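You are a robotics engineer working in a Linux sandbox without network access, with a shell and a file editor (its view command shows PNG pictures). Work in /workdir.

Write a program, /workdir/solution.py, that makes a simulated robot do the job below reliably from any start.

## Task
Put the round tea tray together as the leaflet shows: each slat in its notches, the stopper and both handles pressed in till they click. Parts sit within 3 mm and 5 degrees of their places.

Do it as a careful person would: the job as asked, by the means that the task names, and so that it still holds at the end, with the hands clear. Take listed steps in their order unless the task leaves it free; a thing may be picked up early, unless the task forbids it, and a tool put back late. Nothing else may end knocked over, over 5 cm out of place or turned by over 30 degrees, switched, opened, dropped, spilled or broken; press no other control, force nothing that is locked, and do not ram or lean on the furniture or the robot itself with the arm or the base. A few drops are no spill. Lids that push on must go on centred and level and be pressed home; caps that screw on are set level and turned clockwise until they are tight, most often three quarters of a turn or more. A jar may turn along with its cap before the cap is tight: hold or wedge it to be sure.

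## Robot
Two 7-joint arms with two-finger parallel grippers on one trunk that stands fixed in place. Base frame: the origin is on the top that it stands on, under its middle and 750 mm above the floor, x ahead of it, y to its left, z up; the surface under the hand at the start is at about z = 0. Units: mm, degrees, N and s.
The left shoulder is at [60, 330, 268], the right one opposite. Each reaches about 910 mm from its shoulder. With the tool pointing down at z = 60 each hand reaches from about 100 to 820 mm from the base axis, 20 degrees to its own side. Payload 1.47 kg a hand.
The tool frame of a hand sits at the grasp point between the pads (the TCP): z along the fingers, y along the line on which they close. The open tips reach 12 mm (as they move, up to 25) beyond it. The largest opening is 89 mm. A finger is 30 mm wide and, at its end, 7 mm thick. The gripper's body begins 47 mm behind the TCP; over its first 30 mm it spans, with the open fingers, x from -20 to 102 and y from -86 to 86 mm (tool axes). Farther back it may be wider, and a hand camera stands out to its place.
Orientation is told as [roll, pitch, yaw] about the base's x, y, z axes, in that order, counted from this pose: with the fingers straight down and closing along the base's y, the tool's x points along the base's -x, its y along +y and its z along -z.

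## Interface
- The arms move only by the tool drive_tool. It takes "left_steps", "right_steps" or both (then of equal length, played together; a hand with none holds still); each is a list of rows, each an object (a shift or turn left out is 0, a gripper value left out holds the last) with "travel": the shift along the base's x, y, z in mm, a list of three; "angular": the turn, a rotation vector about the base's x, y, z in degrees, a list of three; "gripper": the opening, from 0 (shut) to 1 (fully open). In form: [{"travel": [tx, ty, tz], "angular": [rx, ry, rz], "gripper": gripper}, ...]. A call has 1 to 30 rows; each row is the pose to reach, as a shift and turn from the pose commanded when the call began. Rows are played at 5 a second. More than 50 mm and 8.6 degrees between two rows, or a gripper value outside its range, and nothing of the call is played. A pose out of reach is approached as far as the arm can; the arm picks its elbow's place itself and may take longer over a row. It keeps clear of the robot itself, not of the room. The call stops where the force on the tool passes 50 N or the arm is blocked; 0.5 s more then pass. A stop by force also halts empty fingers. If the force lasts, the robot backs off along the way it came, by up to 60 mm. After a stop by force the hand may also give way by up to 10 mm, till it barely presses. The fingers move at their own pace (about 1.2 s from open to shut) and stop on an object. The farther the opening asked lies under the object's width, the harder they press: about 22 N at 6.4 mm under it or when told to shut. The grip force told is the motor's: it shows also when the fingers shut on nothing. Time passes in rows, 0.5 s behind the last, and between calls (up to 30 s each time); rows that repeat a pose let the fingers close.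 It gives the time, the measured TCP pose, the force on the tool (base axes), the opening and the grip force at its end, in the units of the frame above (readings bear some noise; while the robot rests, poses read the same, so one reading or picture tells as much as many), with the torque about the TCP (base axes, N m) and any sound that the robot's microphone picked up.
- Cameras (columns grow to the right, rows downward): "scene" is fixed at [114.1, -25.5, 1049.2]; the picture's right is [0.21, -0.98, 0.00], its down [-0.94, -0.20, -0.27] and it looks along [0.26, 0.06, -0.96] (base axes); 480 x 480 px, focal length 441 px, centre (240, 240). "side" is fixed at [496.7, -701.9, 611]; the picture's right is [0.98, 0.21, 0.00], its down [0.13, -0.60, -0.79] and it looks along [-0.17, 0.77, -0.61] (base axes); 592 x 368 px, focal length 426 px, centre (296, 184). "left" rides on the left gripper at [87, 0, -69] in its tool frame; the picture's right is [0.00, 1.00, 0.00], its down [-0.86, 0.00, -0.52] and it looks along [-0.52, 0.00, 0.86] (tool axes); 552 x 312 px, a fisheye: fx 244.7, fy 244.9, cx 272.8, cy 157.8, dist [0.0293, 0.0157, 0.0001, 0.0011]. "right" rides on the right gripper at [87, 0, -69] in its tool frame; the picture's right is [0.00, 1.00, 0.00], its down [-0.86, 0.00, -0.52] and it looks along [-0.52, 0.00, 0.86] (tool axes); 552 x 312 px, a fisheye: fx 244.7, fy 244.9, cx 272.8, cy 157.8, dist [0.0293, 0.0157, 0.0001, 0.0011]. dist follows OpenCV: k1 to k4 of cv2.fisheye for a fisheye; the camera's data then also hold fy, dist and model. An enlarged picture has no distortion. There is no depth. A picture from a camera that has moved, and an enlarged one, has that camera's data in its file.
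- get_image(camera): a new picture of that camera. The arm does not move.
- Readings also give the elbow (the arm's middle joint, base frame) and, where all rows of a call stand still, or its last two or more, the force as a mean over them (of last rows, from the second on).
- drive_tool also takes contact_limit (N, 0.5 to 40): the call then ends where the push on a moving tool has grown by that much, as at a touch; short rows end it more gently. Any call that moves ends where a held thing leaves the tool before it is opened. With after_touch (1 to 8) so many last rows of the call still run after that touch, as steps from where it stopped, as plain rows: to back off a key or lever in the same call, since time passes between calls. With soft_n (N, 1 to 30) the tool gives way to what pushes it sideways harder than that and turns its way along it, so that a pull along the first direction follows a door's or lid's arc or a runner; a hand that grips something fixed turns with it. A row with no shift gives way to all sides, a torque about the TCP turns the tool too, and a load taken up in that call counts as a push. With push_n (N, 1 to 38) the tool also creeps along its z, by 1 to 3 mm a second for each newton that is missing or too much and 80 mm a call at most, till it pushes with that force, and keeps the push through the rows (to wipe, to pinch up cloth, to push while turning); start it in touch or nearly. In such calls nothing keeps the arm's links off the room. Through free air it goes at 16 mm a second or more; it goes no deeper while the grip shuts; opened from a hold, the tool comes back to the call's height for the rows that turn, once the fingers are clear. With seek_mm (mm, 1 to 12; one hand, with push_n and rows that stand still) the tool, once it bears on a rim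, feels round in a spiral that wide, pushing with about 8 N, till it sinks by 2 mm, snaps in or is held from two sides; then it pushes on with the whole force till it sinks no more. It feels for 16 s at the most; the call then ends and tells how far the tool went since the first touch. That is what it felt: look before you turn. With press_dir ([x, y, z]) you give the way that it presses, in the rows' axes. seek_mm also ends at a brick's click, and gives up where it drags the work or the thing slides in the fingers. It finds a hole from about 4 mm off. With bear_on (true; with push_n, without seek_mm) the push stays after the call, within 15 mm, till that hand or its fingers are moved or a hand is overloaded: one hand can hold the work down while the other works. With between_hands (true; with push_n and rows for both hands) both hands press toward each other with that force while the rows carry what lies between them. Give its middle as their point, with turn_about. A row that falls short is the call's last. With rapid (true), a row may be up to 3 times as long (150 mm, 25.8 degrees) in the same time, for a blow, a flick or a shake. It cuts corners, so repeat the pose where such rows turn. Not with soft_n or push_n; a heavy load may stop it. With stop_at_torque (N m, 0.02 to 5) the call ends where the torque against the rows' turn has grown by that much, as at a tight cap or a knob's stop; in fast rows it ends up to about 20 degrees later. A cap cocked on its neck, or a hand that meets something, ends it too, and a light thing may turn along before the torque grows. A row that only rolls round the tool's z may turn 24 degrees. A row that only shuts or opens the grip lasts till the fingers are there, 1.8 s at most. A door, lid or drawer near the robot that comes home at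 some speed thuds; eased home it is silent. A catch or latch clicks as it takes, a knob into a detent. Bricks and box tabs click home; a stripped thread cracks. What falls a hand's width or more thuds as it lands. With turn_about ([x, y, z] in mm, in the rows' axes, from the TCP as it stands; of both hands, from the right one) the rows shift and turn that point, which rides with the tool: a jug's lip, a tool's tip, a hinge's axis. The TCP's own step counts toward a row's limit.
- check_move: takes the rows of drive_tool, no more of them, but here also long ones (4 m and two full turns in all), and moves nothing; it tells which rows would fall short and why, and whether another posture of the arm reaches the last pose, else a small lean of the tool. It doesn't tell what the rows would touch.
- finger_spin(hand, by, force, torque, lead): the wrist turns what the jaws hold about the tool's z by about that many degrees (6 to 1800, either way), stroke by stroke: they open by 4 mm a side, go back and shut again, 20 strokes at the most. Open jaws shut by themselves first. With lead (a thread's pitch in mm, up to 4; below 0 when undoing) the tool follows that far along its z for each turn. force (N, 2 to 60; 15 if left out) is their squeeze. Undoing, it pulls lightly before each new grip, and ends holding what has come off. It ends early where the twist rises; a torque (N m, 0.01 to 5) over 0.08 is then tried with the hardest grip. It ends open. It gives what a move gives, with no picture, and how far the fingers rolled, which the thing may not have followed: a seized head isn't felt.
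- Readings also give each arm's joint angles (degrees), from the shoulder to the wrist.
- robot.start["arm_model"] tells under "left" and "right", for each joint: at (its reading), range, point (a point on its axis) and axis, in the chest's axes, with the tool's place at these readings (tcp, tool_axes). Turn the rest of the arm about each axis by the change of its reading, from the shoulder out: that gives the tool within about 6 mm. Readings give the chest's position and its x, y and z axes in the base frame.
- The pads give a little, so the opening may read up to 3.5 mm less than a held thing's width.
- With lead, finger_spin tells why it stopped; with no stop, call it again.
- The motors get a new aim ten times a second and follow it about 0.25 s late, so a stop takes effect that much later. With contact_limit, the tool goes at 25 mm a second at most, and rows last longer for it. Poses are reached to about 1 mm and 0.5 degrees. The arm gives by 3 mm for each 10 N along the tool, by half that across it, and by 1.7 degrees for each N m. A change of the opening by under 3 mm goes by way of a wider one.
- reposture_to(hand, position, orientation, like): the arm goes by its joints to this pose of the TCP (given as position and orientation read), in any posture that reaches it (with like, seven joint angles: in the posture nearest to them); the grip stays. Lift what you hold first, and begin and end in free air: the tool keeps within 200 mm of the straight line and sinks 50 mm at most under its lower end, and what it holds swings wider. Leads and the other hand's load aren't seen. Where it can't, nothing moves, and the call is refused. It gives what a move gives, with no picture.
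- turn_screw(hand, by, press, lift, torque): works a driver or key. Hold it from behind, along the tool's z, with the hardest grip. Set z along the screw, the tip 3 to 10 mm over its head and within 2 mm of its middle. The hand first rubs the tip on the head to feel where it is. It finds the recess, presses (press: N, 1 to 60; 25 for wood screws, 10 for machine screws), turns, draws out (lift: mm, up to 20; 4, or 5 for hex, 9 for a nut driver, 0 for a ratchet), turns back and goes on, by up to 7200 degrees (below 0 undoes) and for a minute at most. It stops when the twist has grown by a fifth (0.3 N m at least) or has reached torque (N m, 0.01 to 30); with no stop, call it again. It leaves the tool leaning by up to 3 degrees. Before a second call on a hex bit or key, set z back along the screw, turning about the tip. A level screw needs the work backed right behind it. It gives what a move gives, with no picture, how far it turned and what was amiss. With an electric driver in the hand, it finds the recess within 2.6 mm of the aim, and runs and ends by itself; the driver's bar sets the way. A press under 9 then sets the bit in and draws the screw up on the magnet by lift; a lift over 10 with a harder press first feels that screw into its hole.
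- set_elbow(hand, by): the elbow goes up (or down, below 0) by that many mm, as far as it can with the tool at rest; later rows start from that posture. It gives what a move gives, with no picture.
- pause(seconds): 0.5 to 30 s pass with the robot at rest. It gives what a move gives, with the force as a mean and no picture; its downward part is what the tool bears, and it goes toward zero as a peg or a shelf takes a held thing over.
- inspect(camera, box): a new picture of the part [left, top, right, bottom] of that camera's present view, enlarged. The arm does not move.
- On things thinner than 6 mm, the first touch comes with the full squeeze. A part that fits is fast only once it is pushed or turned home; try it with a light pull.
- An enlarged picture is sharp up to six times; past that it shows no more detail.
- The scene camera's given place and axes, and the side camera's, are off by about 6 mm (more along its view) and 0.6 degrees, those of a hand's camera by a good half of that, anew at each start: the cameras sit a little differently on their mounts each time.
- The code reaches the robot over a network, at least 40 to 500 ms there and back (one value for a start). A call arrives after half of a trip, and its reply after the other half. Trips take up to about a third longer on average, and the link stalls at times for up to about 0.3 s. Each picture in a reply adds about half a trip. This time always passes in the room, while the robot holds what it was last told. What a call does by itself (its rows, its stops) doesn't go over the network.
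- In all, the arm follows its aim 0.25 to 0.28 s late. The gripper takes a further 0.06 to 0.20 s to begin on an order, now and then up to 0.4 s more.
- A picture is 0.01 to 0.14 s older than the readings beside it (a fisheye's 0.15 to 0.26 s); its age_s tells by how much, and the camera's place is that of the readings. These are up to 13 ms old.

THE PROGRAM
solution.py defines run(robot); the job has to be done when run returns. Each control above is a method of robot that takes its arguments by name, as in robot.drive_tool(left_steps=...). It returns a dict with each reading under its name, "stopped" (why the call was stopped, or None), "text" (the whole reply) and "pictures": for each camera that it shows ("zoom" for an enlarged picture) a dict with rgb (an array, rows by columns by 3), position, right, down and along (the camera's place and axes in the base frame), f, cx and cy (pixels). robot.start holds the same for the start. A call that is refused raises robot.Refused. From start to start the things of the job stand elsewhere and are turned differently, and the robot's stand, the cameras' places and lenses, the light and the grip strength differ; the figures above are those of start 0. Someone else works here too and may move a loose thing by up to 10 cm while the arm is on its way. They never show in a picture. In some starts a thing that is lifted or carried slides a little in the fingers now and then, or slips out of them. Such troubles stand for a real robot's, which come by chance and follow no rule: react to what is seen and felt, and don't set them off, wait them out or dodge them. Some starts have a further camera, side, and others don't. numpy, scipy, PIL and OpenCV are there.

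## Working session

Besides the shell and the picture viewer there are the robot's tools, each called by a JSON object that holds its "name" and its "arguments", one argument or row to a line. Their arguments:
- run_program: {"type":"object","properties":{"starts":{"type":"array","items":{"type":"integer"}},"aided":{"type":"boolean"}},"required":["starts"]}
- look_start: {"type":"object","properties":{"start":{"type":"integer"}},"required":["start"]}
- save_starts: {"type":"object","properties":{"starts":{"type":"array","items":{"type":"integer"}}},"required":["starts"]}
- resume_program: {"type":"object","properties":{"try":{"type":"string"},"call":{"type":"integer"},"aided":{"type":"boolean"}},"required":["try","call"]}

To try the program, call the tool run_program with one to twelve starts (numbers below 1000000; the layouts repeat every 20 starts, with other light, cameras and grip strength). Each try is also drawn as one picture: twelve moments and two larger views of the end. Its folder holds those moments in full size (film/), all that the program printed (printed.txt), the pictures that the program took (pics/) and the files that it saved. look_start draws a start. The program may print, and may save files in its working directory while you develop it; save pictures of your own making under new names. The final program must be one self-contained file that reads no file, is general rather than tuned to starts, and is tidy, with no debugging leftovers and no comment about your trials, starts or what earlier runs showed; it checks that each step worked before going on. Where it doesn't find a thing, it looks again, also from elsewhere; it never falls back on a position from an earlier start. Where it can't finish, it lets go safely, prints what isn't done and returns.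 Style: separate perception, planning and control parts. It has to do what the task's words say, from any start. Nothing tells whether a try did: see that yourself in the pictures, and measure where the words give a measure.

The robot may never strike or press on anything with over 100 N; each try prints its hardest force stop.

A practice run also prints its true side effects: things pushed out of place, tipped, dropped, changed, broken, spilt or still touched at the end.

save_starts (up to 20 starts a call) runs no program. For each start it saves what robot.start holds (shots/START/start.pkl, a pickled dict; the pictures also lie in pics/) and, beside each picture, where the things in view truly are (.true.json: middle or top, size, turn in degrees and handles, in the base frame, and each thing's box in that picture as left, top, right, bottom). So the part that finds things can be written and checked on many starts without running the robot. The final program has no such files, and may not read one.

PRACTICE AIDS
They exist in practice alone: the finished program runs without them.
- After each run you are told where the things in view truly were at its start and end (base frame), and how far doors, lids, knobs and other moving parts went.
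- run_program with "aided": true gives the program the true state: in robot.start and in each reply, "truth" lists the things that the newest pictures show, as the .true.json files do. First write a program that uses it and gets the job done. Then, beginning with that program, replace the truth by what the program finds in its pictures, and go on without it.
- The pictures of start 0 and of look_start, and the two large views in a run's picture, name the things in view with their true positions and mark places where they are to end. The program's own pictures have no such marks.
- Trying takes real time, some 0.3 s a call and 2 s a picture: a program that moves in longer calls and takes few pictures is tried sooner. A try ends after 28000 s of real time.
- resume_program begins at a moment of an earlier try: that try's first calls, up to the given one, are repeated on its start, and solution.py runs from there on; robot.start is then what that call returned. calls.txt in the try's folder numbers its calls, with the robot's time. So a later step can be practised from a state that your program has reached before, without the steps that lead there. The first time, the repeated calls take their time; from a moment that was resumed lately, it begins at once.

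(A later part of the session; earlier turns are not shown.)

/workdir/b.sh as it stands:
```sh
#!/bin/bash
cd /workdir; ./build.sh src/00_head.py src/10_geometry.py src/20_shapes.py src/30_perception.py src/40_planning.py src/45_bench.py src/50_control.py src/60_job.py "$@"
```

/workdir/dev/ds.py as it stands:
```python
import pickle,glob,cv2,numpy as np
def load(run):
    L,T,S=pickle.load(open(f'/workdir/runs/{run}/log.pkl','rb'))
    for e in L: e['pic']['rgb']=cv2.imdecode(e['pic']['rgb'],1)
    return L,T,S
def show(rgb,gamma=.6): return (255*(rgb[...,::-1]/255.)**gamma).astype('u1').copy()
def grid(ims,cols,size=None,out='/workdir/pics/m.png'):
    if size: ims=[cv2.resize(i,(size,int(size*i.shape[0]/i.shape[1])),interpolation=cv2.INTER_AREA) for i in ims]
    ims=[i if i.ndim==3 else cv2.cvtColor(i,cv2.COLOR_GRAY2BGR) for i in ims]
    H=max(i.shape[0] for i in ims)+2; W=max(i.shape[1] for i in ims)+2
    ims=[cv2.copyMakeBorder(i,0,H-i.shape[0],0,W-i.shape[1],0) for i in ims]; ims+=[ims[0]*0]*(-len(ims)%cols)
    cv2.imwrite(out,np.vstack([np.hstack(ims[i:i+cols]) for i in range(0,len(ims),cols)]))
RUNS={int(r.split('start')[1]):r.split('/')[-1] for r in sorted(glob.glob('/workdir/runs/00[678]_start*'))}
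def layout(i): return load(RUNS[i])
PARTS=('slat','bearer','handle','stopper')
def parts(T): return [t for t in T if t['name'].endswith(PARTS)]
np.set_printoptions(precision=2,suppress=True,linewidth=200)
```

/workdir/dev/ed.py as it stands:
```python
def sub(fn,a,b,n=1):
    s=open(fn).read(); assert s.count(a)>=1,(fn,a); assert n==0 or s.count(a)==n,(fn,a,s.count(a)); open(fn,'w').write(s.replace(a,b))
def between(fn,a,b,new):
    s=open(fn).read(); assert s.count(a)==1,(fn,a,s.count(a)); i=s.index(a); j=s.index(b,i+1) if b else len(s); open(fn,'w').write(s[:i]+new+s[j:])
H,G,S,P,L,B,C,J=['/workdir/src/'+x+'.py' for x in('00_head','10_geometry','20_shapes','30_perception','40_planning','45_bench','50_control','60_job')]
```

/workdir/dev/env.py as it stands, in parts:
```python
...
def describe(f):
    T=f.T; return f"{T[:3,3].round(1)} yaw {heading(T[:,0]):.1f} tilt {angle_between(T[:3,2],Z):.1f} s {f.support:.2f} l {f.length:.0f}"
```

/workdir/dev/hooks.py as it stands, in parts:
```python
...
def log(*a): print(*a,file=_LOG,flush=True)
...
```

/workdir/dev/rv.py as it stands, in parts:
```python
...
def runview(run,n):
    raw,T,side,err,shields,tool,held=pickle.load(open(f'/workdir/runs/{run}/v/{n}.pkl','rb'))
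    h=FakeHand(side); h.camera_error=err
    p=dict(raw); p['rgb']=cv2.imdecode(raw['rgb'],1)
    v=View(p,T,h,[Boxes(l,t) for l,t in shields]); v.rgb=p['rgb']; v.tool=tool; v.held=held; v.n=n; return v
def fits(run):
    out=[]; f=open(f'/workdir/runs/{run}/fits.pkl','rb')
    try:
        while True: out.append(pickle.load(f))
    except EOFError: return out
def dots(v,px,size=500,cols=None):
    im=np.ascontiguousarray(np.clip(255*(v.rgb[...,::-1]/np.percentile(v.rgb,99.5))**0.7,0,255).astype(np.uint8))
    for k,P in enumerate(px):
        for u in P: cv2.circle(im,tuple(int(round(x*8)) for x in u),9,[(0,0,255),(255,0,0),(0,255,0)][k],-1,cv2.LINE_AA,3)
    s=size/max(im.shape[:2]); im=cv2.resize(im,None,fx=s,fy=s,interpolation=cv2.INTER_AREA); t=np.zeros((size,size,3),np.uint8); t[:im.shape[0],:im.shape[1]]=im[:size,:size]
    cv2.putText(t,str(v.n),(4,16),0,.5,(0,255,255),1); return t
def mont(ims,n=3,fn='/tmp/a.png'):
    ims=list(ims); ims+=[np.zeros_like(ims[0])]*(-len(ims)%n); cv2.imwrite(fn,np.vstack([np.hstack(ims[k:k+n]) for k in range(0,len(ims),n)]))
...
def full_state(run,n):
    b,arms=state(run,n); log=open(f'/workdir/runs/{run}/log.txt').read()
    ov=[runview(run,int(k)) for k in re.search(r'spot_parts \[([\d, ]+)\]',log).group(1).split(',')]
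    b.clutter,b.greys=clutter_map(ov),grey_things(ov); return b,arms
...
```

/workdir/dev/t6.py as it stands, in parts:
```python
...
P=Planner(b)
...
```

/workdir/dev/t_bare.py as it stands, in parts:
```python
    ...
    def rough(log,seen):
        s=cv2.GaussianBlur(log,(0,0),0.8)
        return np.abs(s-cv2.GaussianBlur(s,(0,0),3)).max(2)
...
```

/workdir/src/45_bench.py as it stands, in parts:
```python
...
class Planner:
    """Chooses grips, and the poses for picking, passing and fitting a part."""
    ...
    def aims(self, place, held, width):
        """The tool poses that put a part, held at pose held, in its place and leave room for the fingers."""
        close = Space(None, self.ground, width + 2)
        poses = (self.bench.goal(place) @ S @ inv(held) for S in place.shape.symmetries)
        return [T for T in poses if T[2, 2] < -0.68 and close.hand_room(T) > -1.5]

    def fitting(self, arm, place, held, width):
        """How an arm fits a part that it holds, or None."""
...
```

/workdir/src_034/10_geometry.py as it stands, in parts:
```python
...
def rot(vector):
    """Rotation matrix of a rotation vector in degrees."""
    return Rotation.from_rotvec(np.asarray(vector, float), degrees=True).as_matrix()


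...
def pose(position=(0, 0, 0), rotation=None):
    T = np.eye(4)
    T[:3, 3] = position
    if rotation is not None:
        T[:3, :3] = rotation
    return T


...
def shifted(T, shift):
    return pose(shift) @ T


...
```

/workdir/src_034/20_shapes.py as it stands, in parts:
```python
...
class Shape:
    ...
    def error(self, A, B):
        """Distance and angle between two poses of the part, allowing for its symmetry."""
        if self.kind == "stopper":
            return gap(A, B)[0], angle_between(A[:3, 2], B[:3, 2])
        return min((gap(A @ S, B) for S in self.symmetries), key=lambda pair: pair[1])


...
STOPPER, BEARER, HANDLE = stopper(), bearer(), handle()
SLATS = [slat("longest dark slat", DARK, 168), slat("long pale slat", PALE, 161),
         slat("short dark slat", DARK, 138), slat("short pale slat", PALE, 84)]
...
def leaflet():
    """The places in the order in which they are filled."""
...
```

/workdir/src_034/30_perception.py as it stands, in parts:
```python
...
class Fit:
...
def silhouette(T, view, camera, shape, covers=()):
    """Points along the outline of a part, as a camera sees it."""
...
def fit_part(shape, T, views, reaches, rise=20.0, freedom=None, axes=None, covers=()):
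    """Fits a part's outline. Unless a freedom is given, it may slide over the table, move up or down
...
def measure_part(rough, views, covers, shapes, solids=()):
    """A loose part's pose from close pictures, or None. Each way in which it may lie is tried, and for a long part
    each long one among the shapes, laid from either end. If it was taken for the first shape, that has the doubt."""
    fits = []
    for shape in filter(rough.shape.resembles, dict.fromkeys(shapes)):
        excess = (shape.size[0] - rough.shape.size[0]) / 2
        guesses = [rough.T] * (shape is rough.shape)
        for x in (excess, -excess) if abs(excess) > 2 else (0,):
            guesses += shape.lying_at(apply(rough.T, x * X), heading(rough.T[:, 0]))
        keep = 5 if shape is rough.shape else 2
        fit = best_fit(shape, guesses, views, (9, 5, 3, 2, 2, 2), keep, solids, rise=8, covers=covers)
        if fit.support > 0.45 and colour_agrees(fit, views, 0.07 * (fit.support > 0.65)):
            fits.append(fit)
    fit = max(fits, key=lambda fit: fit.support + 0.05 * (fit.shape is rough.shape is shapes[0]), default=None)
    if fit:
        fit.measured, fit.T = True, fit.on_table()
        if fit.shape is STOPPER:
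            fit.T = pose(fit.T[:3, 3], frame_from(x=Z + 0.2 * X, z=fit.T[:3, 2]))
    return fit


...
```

```bash
cd /workdir/dev; cat > t8.py <<'E'
from rv import *
run='034_start725'; ims=[]
for ns in((223,225),(314,316),(322,324)):
    V=[runview(run,n) for n in ns]
    for sh,roll in((SLATS[0],0),(SLATS[0],90),(SLATS[2],0)):
        f=fit_part(sh,pose((266.4,280,20),rot(roll*X)),V,(9,5,3,2,2,2),rise=8); print(ns,sh.name,describe(f))
    f=fit_part(SLATS[0],pose((266.4,280,20)),V,(3,2,2,2),rise=8); print(describe(f))
    if ns[0]<320:
      for v in V:
        p,px,n,sp=silhouette(f.T,v,v.T,SLATS[0]); ims.append(dots(v,[px[::3]],450))
        t=v.log@SLATS[0].tint; t=np.clip((t-np.median(t))*300+100,0,255).astype(np.uint8); s=450/max(t.shape); t=cv2.resize(t,None,fx=s,fy=s); o=np.zeros((450,450,3),np.uint8); o[:t.shape[0],:t.shape[1]]=t[:450,:450,None]; ims.append(o)
mont(ims,4)
E
python t8.py
```

```text
(223, 225) longest dark slat [267.2 280.3  19.9] yaw 0.0 tilt 0.3 s 0.69 l 603
(223, 225) longest dark slat [267.3 279.6  22.1] yaw -0.1 tilt 91.0 s 0.47 l 615
(223, 225) short dark slat [267.2 279.3  23.3] yaw 0.6 tilt 1.7 s 0.46 l 538
[267.2 280.3  19.9] yaw 0.0 tilt 0.2 s 0.69 l 603
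(314, 316) longest dark slat [267.2 280.1  20.3] yaw -0.0 tilt 0.2 s 0.73 l 602
(314, 316) longest dark slat [267.2 279.5  22.1] yaw 0.0 tilt 91.9 s 0.46 l 626
(314, 316) short dark slat [268.4 279.   24. ] yaw 0.5 tilt 1.2 s 0.49 l 539
[267.2 280.1  20.3] yaw -0.0 tilt 0.2 s 0.73 l 602
(322, 324) longest dark slat [267.1 280.2  20. ] yaw 0.1 tilt 0.1 s 0.69 l 596
(322, 324) longest dark slat [267.1 279.7  21.8] yaw 0.5 tilt 91.0 s 0.49 l 592
(322, 324) short dark slat [267.6 279.7  21.9] yaw 0.6 tilt 1.6 s 0.48 l 534
[267.1 280.2  20. ] yaw 0.0 tilt 0.0 s 0.70 l 596
```

View /tmp/a.png

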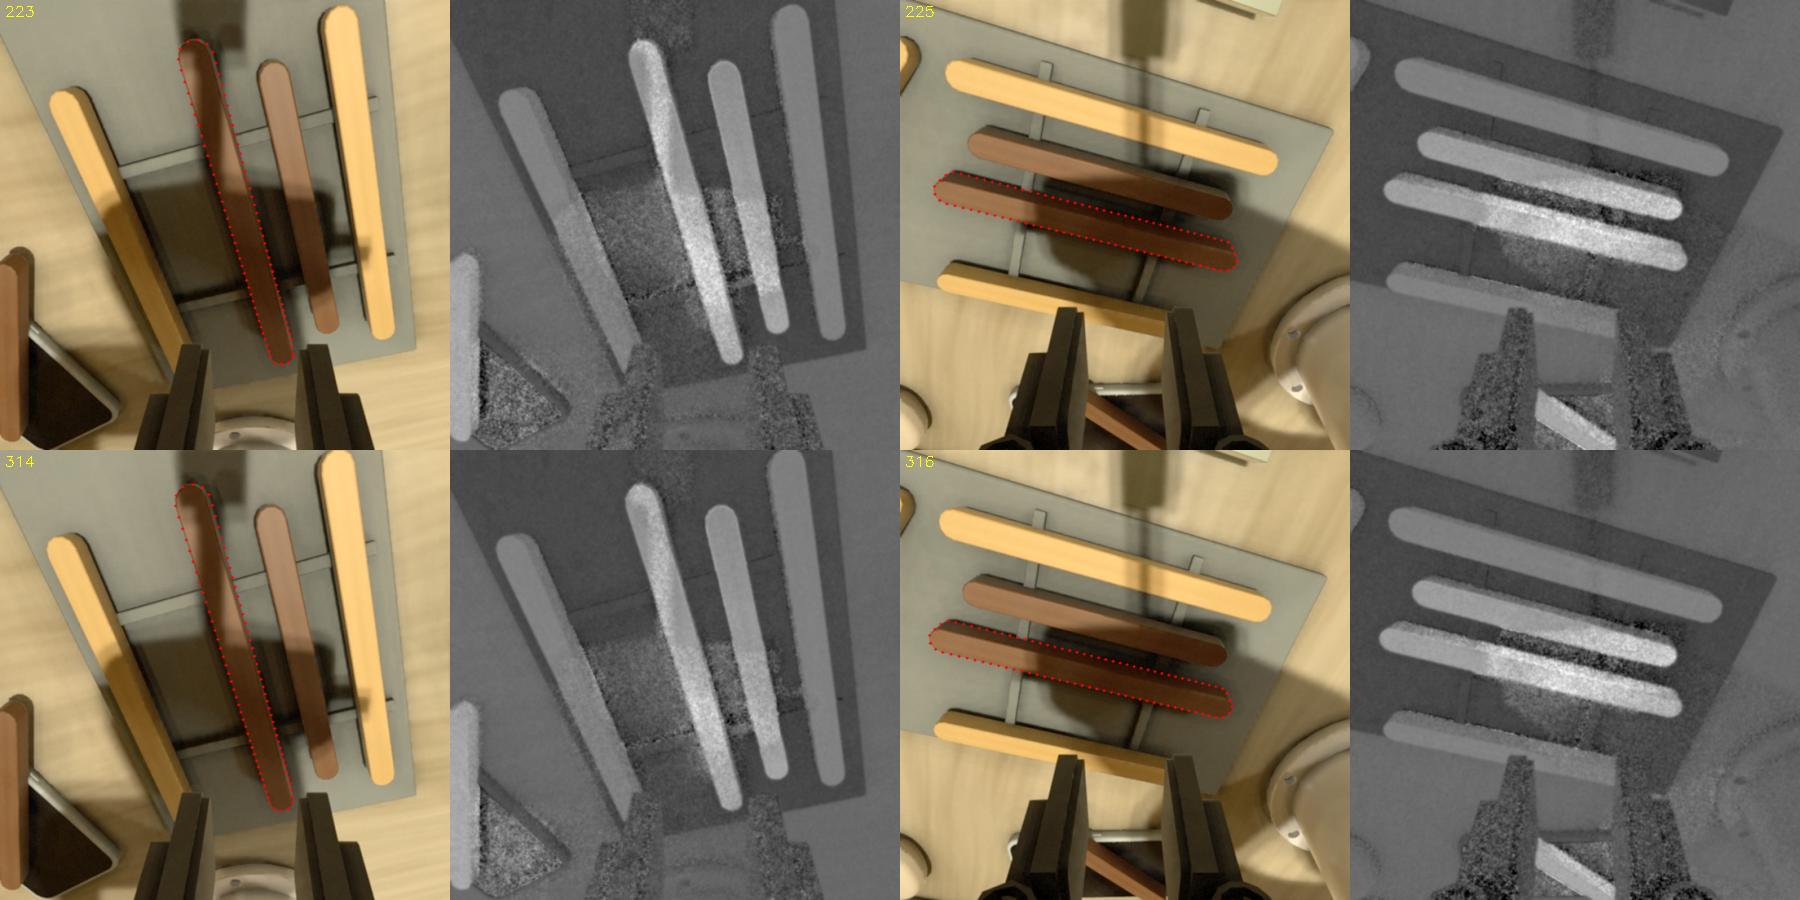

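```bash
cd /workdir/dev; cat hooks.py | head -120; cat t_off.py | head -30
```

```text
import time, pickle, traceback, os
_T0=time.time(); _LOG=open('log.txt','w'); _N=[0]; _VIEWS=[]; _CALLS=[0]
np.set_printoptions(precision=2,suppress=True,linewidth=200)
def log(*a): print(*a,file=_LOG,flush=True)
def _pose(T): return f"{T[:3,3].round(1)} yaw {heading(T[:,0]):.1f} pitch {np.degrees(np.arcsin(T[2,0])):.1f} roll {np.degrees(np.arctan2(T[2,1],T[2,2])):.1f}"
_call=Link.call
_CPU=[0]
def _logged(self,name,**k):
    _c0=self.readings['clock']; _q0=self.readings.get(str(k.get('hand'))+'_joint angles'); _cpu=time.process_time()-_CPU[0]; _CPU[0]=time.process_time()
    try: r=_call(self,name,**k)
    except Setback as e: log('   REFUSED',name,e,k.get('hand'),np.round(k.get('position',0)),np.round(k.get('like',0)),self.readings['left_joint angles'],self.readings['right_joint angles']); raise
    _CALLS[0]+=1
    s=k.get('hand') or k.get('camera') or ('left' if 'left_steps' in k else 'right'); R=self.readings
    opts={a:b for a,b in k.items() if a not in('left_steps','right_steps','hand','position','orientation','like','camera','press_dir')}
    rows=k.get(s+'_steps'); extra={a:b for a,b in r.items() if not a.startswith(('left','right','chest','stopped in')) and 'times; it' not in a and a not in('pictures','text','truth','clock','stopped')}
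    log(f"  #{_CALLS[0]} t={R['clock']:.0f} {name[:5]} {s[0]}",(len(rows),np.round(rows[-1].get('travel',()),1),rows[0].get('gripper','')) if rows else '',opts or '',*(('->',R[s+'_position'],'F',R[s+'_wrist_force'],*(('T',R[s+'_wrist_torque']) if rows and len(rows) in(8,9) and not opts else ()),'o',R[s+'_opening'],'g',R[s+'_gripper_force']) if name!='inspect' else ()),(r.get('stopped') or '').replace('the force on the tool changed by as much as was asked','TOUCH').split('; the commanded')[0].replace('stopped in ','').replace(f'({s} hand)',''),extra or '')
    if name=='reposture_to':
        dq=np.abs(np.array(R[s+'_joint angles'])-k['like']).max(); took=R['clock']-_c0
        log('      Q',s[0],np.round(_q0).astype(int),np.round(k['like']).astype(int),'dev %.0f'%dq,np.round(R[s+'_joint angles']).astype(int) if dq>8 else '','took %.1f cpu %.1f'%(took,_cpu),'other',np.round(R[('left' if s=='right' else 'right')+'_joint angles']).astype(int))
    if r.get('stopped') and 'as much as was asked' not in r['stopped']: log('      TEXT',' | '.join(l for l in r['text'].split('\n') if not l.startswith(('left_','right_','chest','clock')))[:500])
    return r
Link.call=_logged
_vinit=View.__init__
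def _vi(self,picture,T,hand,shields):
    _vinit(self,picture,T,hand,shields); self.rgb=picture['rgb']; self.n=_CALLS[0]
    self.raw=dict(f=picture['f'],cx=picture['cx'],cy=picture['cy'],rgb=cv2.imencode('.png',picture['rgb'])[1])
    os.makedirs('v',exist_ok=True)
    pickle.dump((self.raw,T,hand.side,hand.camera_error,[(s.limits,s.T) for s in shields],hand.T,hand.held and (hand.held.shape.name,hand.held.T,hand.held.width)),open(f'v/{self.n}.pkl','wb'))
View.__init__=_vi
def _fitlog(name):
    f=globals()[name]
    def g(*a,**k):
        t=time.process_time(); r=f(*a,**k)
        views=[v for x in list(a)+list(k.values()) if isinstance(x,list) for v in x if isinstance(v,View)]
        for x in (r if isinstance(r,list) else [r]):
            log(f' {name}',[v.n for v in views],*((x.shape.name if x.shape else '',_pose(x.T),'s %.2f l %.0f'%(x.support,x.length)) if isinstance(x,Fit) else (x if x is None else _pose(x),)),'%.1fs'%(time.process_time()-t))
            if isinstance(x,Fit) and name!='spot_parts': pickle.dump((name,[v.n for v in views],x.shape and x.shape.name,x.T),_FITS); _FITS.flush()
        return r
    globals()[name]=g
_FITS=open('fits.pkl','wb')
for _n in('measure_tub','measure_part','measure_held','check_held','measure_fitted','spot_parts','spot_tub'): _fitlog(_n)
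_fit_part=fit_part
def fit_part(*a,**k):
    r=_fit_part(*a,**k)
    caller=traceback.extract_stack(limit=2)[0].name
    if caller not in('<genexpr>','attempt','best_fit','check_held','<listcomp>'):
        log(' fit in',caller,[v.n for v in a[2]],r.shape.name,_pose(r.T),'s %.2f l %.0f'%(r.support,r.length),'from',_pose(a[1])); pickle.dump((caller,[v.n for v in a[2]],r.shape.name,r.T),_FITS); _FITS.flush()
    return r
def _wrap(cls,name):
    f=getattr(cls,name)
    def g(self,*a,**k):
        d=[x.side if isinstance(x,Hand) else x.shape.name+str(x.T[:3,3].round(1)) if isinstance(x,(Place,Fit)) else f'T {_pose(x.T)} grip {x.grip and (x.grip.width,x.grip.cost,x.grip.T[:3,3].round(1))}' if isinstance(x,Reach) else _pose(x) if isinstance(x,np.ndarray) and x.shape==(4,4) else '' for x in a]
        log(f'== {name}',*d,f'[real {time.time()-_T0:.0f} cpu {time.process_time():.0f}]')
        if name=='fill': pickle.dump(dict(bench={a:b for a,b in vars(self.bench).items() if a in('tall','margin','tub','side')},loose=[(x.shape.name,x.T,x.support) for x in self.bench.loose],fitted=[T for T in self.bench.fitted.values()],cam=[h.camera_error for h in self.hands]),open(f'state_{_CALLS[0]}.pkl','wb'))
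        try: r=f(self,*a,**k)
        except Setback as e: log('   SETBACK',name,type(e).__name__,e); raise
        except Exception: log(traceback.format_exc()); raise
        if name=='examine': log('   held',_pose(a[0].held.T),a[0].held.width)
        return r
    setattr(cls,name,g)
for _n in('prepare','calibrate','find_tub','find_part','pick','grasp','examine','pass_over','line_up','insert','confirm','recover','fill','press_home','make_room','work_free','put_down','review','true_up','slide','survey','finish','spot_on_tray','fetch'):
    if hasattr(Fitter,_n): _wrap(Fitter,_n)
_run=run
def run(robot):
    try: _run(robot)
    except Exception: log(traceback.format_exc()); print(traceback.format_exc()[-600:])
    print('leant:',open('log.txt').read().count('TEXT the'),end=' ')
    print('calls',_CALLS[0],'real %.0f cpu %.0f'%(time.time()-_T0,time.process_time()))
from rv import *
import os,glob,sys
for r in sorted(glob.glob(f'/workdir/runs/{sys.argv[1]}_*')):
    run=os.path.basename(r); tub=None; row=[]; rev=False
    for name,views,shape,T in fits(run):
        if name=='measure_tub': tub=T; nv=len(views)
        if name=='measure_fitted':
            L=inv(tub)@T
            if shape=='bearer': row.append('B%+.1f'%L[0,3])
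            else:
                if len(views)>=3 and not rev and len(row)>=9: row.append('\n      |'); rev=True
                k=round(L[0,3]/23); row.append('%+.1f/%+.1f/%+.1f'%(L[0,3]-23*k,L[1,3],L[2,3]-35))
    print(run[-3:],*row)
```

```bash
cd /workdir/dev; python - <<'E'
from ed import *
sub(P,"""    each long one among the shapes, laid from either end. If it was taken for the first shape, that has the doubt.\"\"\"""","""    each long one among the shapes, laid from either end and slid lengthwise. The first shape has the doubt.\"\"\"""")
sub(P,"for x in (excess, -excess) if abs(excess) > 2 else (0,):","for x in 4 * np.unique(np.rint(np.array([excess, -excess, 0, 16, -16]) * shape.long / 4)):")
E
cd ..; ./b.sh dev/hooks.py >/dev/null; cd dev; cat env.py | head -20; cat > t9.py <<'E'
from rv import *
import glob,os,sys
rng=np.random.default_rng(0); by={p.shape.name:p.shape for p in leaflet()}; bad=n=0; t0=time.process_time()
for r in sorted(glob.glob('/workdir/runs/034_*'))[int(sys.argv[1])::2]:
    run=os.path.basename(r); F=[f for f in fits(run) if f[0]=='measure_part' and by[f[2]].long]
    for name,ns,sh,T in F[:7]:
        V=[runview(run,k) for k in ns]; rough=Fit(T@pose(rng.uniform(-22,22)*X),by[sh])
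        f=measure_part(rough,V,[],[by[sh],BEARER,*SLATS]); n+=1
        if f is None or f.shape.name!=sh or f.shape.error(f.T,T)[0]>2.5 or f.shape.error(f.T,T)[1]>20:
            bad+=1; print(run,ns,sh,T[:3,3].round(),'rough',rough.T[:3,3].round(),'->',f and (f.shape.name,describe(f)))
print(bad,n,time.process_time()-t0)
E
python t9.py 0 > /tmp/o0 & python t9.py 1 > /tmp/o1; wait; cat /tmp/o0 /tmp/o1
```

```text
import sys,time; sys.path.insert(0,'/workdir/dev')
from ds import *
for f in ['00_head','10_geometry','20_shapes','30_perception','40_planning','45_bench']: exec(compile(open(__import__('os').environ.get('SRC','/workdir/src')+f'/{f}.py').read(),f,'exec'))
cv2.setNumThreads(1)
class FakeHand:
    def __init__(s,side): s.side=side; s.camera_error=np.zeros(6)
def toolT(r,s): return pose(r[s+'_position'],Rotation.from_euler('xyz',r[s+'_orientation'],degrees=True).as_matrix()@TOOL_DOWN)
def mkview(e,H,mode='mix',S=None):
    p=e['pic']; s=e['side']; C=pose(p['position'],frame_from(x=p['right'],z=p['along'])); Tt=toolT(e['read'],s)
    if mode=='tcp': C=Tt@CAMERA_MOUNT
    if mode=='mix': C=blend(C,Tt@CAMERA_MOUNT,.5)
    if mode=='fk': C=Arm(s,S).tool(np.array(e['read'][s+'_joint angles']))[0]@CAMERA_MOUNT
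    v=View(p,C,H[s],[gripper_boxes(e['read'][s+'_opening']).at(Tt)]); v.rgb=p['rgb']; v.e=e; return v
def shift_of(T):
    return np.array([t for t in T if t['name']=='electric kettle'][0]['centre'][:2])-(511,-140)
def hands(): return {s:FakeHand(s) for s in('left','right')}
import os
def calibrated(i,cache=True):
    L,T,S=layout(i); H=hands(); fn=f'/workdir/dev/cal_{i}.pkl'
    if cache and os.path.exists(fn): e,tub=pickle.load(open(fn,'rb'))
034_start725 [223, 225] short dark slat [264. 280.  22.] rough [285. 280.  22.] -> ('longest dark slat', '[267.1 280.4  19.8] yaw -180.0 tilt 1.2 s 0.70 l 601')
1 42 83.309383493
034_start727 [186, 188] short dark slat [303.  93.  37.] rough [303. 107.  37.] -> ('short dark slat', '[303.   86.2  37.1] yaw 90.7 tilt 93.3 s 0.61 l 486')
1 42 81.9726212
```

```bash
cd /workdir/dev; cat > t7.py <<'E'
from rv import *
b,arms=full_state('034_start723',281)
place=b.places[len(b.fitted)]
for tubx in (0,-.3,-.3,-.3,-.3):
  b.tub=shifted(b.tub,tubx*X); P=Planner(b)
  held=pose((0.1,-0.3,25.6),rot(-1*Z)@rot(180*X))
  print(len(P.aims(place,held,13)),[bool(P.fitting(a,place,held,13)) for a in arms])
E
python t7.py; cat t6.py | head -30; cd ..; cat src/00_head.py src/50_control.py
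```

```text
2 [True, True]
2 [True, True]
2 [True, True]
2 [True, True]
2 [True, True]
# exercises the job's bookkeeping on logged states, with a stub robot that replays the nearest logged pictures
from rv import *
import glob
for f in ['50_control','60_job']: exec(compile(open(f'/workdir/src/{f}.py').read(),f,'exec'))
def states(run): return sorted(int(re.search(r'state_(\d+)',f)[1]) for f in glob.glob(f'/workdir/runs/{run}/state_*'))
def fitter(run,n):
    b,arms=full_state(run,n); F=Fitter.__new__(Fitter); F.bench,F.places=b,b.places; return F,b,arms
run='032_start937'; F,b,arms=fitter(run,[n for n in states(run) if n<470][-1])
print([s.name for s in F.missing_shapes()])
views=[runview(run,n) for n in(499,501)]; f=lastfit(run,'measure_part',499); fit=Fit(f[3],SLATS[3]); b.loose.append(fit)
print('fell in',F.fell_in(fit,views),len(b.fitted),[T[:3,3].round(1) for T in b.fitted.values()][-1])
run='032_start911'; F,b,arms=fitter(run,states(run)[0]); b.forget(STOPPER)
f=lastfit(run,'measure_part',96); fit=Fit(f[3],STOPPER); b.loose.append(fit)
print(F.fell_in(fit,[]),b.neighbour(fit).shape.name,[o.shape.name for o in b.loose if b.neighbour(o)],len(b.covers(fit)),len(b.covers()),b.rank(fit),b.on_tray(fit.T[:3,3]),b.screens(fit))
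nb=b.neighbour(fit); print(Planner(b,nb).picking(arms,nb,F.place_for(nb.shape))[1].grip)
P=Planner(b)
for g in STOPPER.grips:
    if g.cost>6 and g.T[2,2]<0: print([len(list(P.restings(arms[0],STOPPER,inv(g.T),g.width,level=l))) for l in(True,False)]); break
for sh in(BEARER,HANDLE,SLATS[0]):
    g=sh.grips[0]; r=list(P.restings(arms[0],sh,inv(g.T),g.width,level=True)); print(sh.name,len(r),apply(r[0].T@inv(g.T),sh.skin)[:,2].min().round(1))
"""Puts the round tea tray together in the leaflet's order.

The hand cameras survey the table, are calibrated on the tub and then measure
each part before it is gripped, in the fingers and after it is fitted. A part
that lies the wrong way up is passed from one hand to the other.

Sections: geometry, shapes, perception, planning, control, the job.
"""
import itertools
import re
from collections import Counter
from contextlib import suppress
from dataclasses import dataclass
from functools import lru_cache, partial

import cv2
import numpy as np
from scipy import ndimage
from scipy.optimize import linear_sum_assignment
from scipy.spatial import ConvexHull, cKDTree
from scipy.spatial.transform import Rotation
# ======================================================================
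# Control: the two hands
# ======================================================================

class Link:
    """The robot, with its newest readings and what it has heard."""

    def __init__(self, robot):
        self.robot, self.readings = robot, robot.start
        self.latched = None     # true after the click of a snap fit, false after one has popped open

    def call(self, name, **arguments):
        try:
            reply = getattr(self.robot, name)(**arguments)
        except self.robot.Refused as refusal:
            raise Blocked(f"{name} was refused: {refusal}") from None
        if "left_position" in reply:
            self.readings = reply
        for sound in re.findall("snap|click|pop", str(reply.get("heard"))):
            self.latched = sound != "pop"
        return reply


@dataclass
class Held:
    shape: Shape
    T: np.ndarray       # the part in the tool's frame
    width: float
    setbacks: int = 0

    def roll_over(self):
        """Notes that a slat is held across its height rather than its width, or the other way round."""
        self.T, self.width = self.T @ spin(90 * X), round(self.shape.size[1:].sum() - self.width)


class Hand:
    """One arm with its gripper and its camera.

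    Each move ends a little off its aim, anew each time. So moves are reckoned from the aim,
    which the rows of drive_tool count from, and not from the measured pose."""

    GIVE = np.array([0.15, 0.15, 0.3])      # mm for each N, along the tool's axes

    def __init__(self, link, side):
        self.link, self.side = link, side
        self.arm = Arm(side, link.robot.start)
        self.lens = link.robot.start["pictures"][side]
        self.camera_error, self.held = np.zeros(6), None
        self.aim = self.T

    def _read(self, name):
        return np.array(self.link.readings[f"{self.side}_{name}"], float)

    @property
    def T(self):
        turn = Rotation.from_euler("xyz", self._read("orientation"), degrees=True)
        return pose(self._read("position"), turn.as_matrix() @ TOOL_DOWN)

    @property
    def q(self):
        return self._read("joint angles")

    @property
    def force(self):
        return self._read("wrist_force")

    @property
    def opening(self):
        return float(self._read("opening"))

    @property
    def load(self):
        return self.held and apply(self.held.T, self.held.shape.outline)

    @property
    def part(self):
        return Fit(self.T @ self.held.T, self.held.shape)

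    @property
    def boxes(self):
        return gripper_boxes(self.opening).at(self.T)

    def _arrive(self, aim):
        """Notes the aim after a move and tells that it was reached, unless the readings speak against it."""
        unloaded = self.T @ pose(-self.GIVE * (self.force @ self.T[:3, :3]))
        distance, angle = gap(aim, unloaded)
        self.aim = aim if distance < 3 and angle < 2 else unloaded
        return distance < 4 and angle < 3

    def _drive(self, rows, **options):
        return self.link.call("drive_tool", **{f"{self.side}_steps": rows}, **options)

    def _rows(self, T, pace, rest):
        shift, turn = T[:3, 3] - self.aim[:3, 3], rotvec(T[:3, :3] @ self.aim[:3, :3].T)
        count = min(int(max(np.linalg.norm(shift) / pace, np.linalg.norm(turn) / 7)) + 1, 30 - rest)
        shares = np.minimum(np.arange(1, count + rest + 1) / count, 1)
        return [{"travel": (share * shift).tolist(), "angular": (share * turn).tolist()} for share in shares]

    def can_reach(self, T):
        """Whether the robot, which keeps clear of its own body, would take the tool straight to T."""
        reply = self.link.call("check_move", **{f"{self.side}_steps": self._rows(T, 15, 0)})
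        return f"{self.side} hand would fall short" not in reply

    def line(self, T, pace=30.0, rest=1, **options):
        """Moves the tool straight to T, at most pace mm in a row; tells whether it was stopped short."""
        shift, stopped = T[:3, 3] - self.aim[:3, 3], self._drive(self._rows(T, pace, rest), **options)["stopped"]
        share = (self.T[:3, 3] - self.aim[:3, 3]) @ shift / max(shift @ shift, 1e-6) if stopped else 1
        arrived = self._arrive(blend(self.aim, T, np.clip(share, 0, 1)))
        return bool(stopped) or not arrived

    def feel(self, T, pace, limit, rest=1):
        """Moves straight to T but stops where the force has grown by limit; tells whether it did."""
        return self.line(T, pace, rest, contact_limit=limit)

    def seek(self):
        """Presses down and feels round in a spiral for a hole."""
        self._drive([{}] * 3, push_n=9, seek_mm=4, press_dir=[0, 0, -1])
        self._arrive(self.T)

    def wipe(self, way):
        """Moves a level way while pressing down lightly."""
        self._drive([{"travel": (share * way).tolist()} for share in np.linspace(0, 1, 12)],
                    push_n=4, press_dir=[0, 0, -1])
        self._arrive(self.T)

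    def burdened(self):
        """Whether more than a part hangs on the tool."""
        if self.force[2] < -0.9:
            self.link.call("pause", seconds=1.5)
        return self.force[2] < -1.3

    def touched(self):
        """Points on what a finger has come down on; the torque under a light push tells which finger it is."""
        T, tip = self.T, tip_reach(self.opening)
        self.line(backed(self.aim, -2.2), 1, rest=5)
        force, torque = self.force @ T[:3, :3], 1000 * self._read("wrist_torque") @ T[:3, :3]
        inner, outer = np.copysign(self.opening / 2 + np.array([2, 12]), -torque[0] - tip * force[1])
        return Boxes([-HALF_FINGER, HALF_FINGER, inner, outer, tip, tip], T).surface(0.7)

    def open_to(self, opening):
        self._drive([{"gripper": float(np.clip(opening / FULL_OPENING, 0, 1))}] * 2)

    def hop(self, q):
        """Goes by the joints to posture q; tells whether it got there."""
        T = self.arm.tool(q)[0]
        reply = self.link.call("reposture_to", hand=self.side, position=T[:3, 3].tolist(),
                               orientation=roll_pitch_yaw(T[:3, :3] @ TOOL_DOWN), like=q.tolist())
        self._arrive(T)
        return not reply["stopped"] and np.abs(self.q - q).max() < 25

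    def travel(self, space, q):
        """Goes to posture q along a clear route."""
        route = space.route(self.q, q)
        if route is None:
            raise Blocked(f"no clear way for the {self.side} hand")
        try:
            for stop in route:
                arrived = self.hop(stop)
                self.check_hold()
                if not arrived:
                    raise Blocked(f"the {self.side} hand was held up")
        except Blocked:
            self.arm.barred = np.vstack([self.arm.barred, q])
            raise

    def check_hold(self):
        """Makes sure that the fingers still stand as they did on the held part."""
        if self.held and not -3.5 < self.opening - self.held.width < 2.5:
            self.open_to(0)
            if self.opening < 3:
                self.held, shape = None, self.held.shape
                raise Dropped(shape)
            self.held.width = self.opening
            raise Misheld("it has turned in the fingers")

    def close_on(self, shape, grip, T):
        """Shuts the fingers on a part that lies as a grip at tool pose T expects it."""
        self.open_to(0)
        if abs(self.opening - grip.width) > 2.4:
            raise Setback("the fingers did not close on it as they should")
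        self.held = Held(shape, shifted(inv(grip.T), apply(inv(self.T), T[:3, 3]) * (1, 0, 1)), grip.width)
        if shape.kind == "slat" and (self.opening < 13.5 if grip.width == 14 else self.opening > 14):
            self.held.roll_over()

    def let_go(self, spare):
        """Opens the fingers by spare mm and draws them back off the part."""
        self.open_to(self.opening + spare)
        self.held = None
        self.feel(backed(self.aim, 25), 6, 6)

    def pixels(self, points):
        """Where points show in the hand camera's fisheye picture."""
        seen = apply(inv(nudged(self.T @ CAMERA_MOUNT, self.camera_error)), points)
        off = np.maximum(np.hypot(seen[:, 0], seen[:, 1]), 1e-9)
        angle = np.arctan2(off, seen[:, 2])
        bent = angle * (1 + sum(k * angle ** (2 * n + 2) for n, k in enumerate(self.lens["dist"])))
        return (self.lens["cx"], self.lens["cy"]) + seen[:, :2] * (bent / off)[:, None] * self.lens["f"]

    def look(self, points=None, shields=()):
        """An enlarged picture that takes in the points, or else the middle of the view."""
        rows, columns = self.lens["rgb"].shape[:2]
        low, high = np.array([(columns - rows) / 2, 0]), np.array([(columns + rows) / 2, rows])
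        if points is not None:
            pixels = self.pixels(points)
            low = np.clip(pixels.min(0), (low[0] - 50, 0), (high[0], rows - 50))
            high = np.clip(pixels.max(0), low + 50, (high[0] + 50, rows))
        picture = self.link.call("inspect", camera=self.side, box=[int(v) for v in (*low, *high)])["pictures"]["zoom"]
        told = pose(picture["position"], frame_from(x=picture["right"], z=picture["along"]))
        return View(picture, blend(told, self.T @ CAMERA_MOUNT, 0.5), self, [self.boxes, *shields])
```

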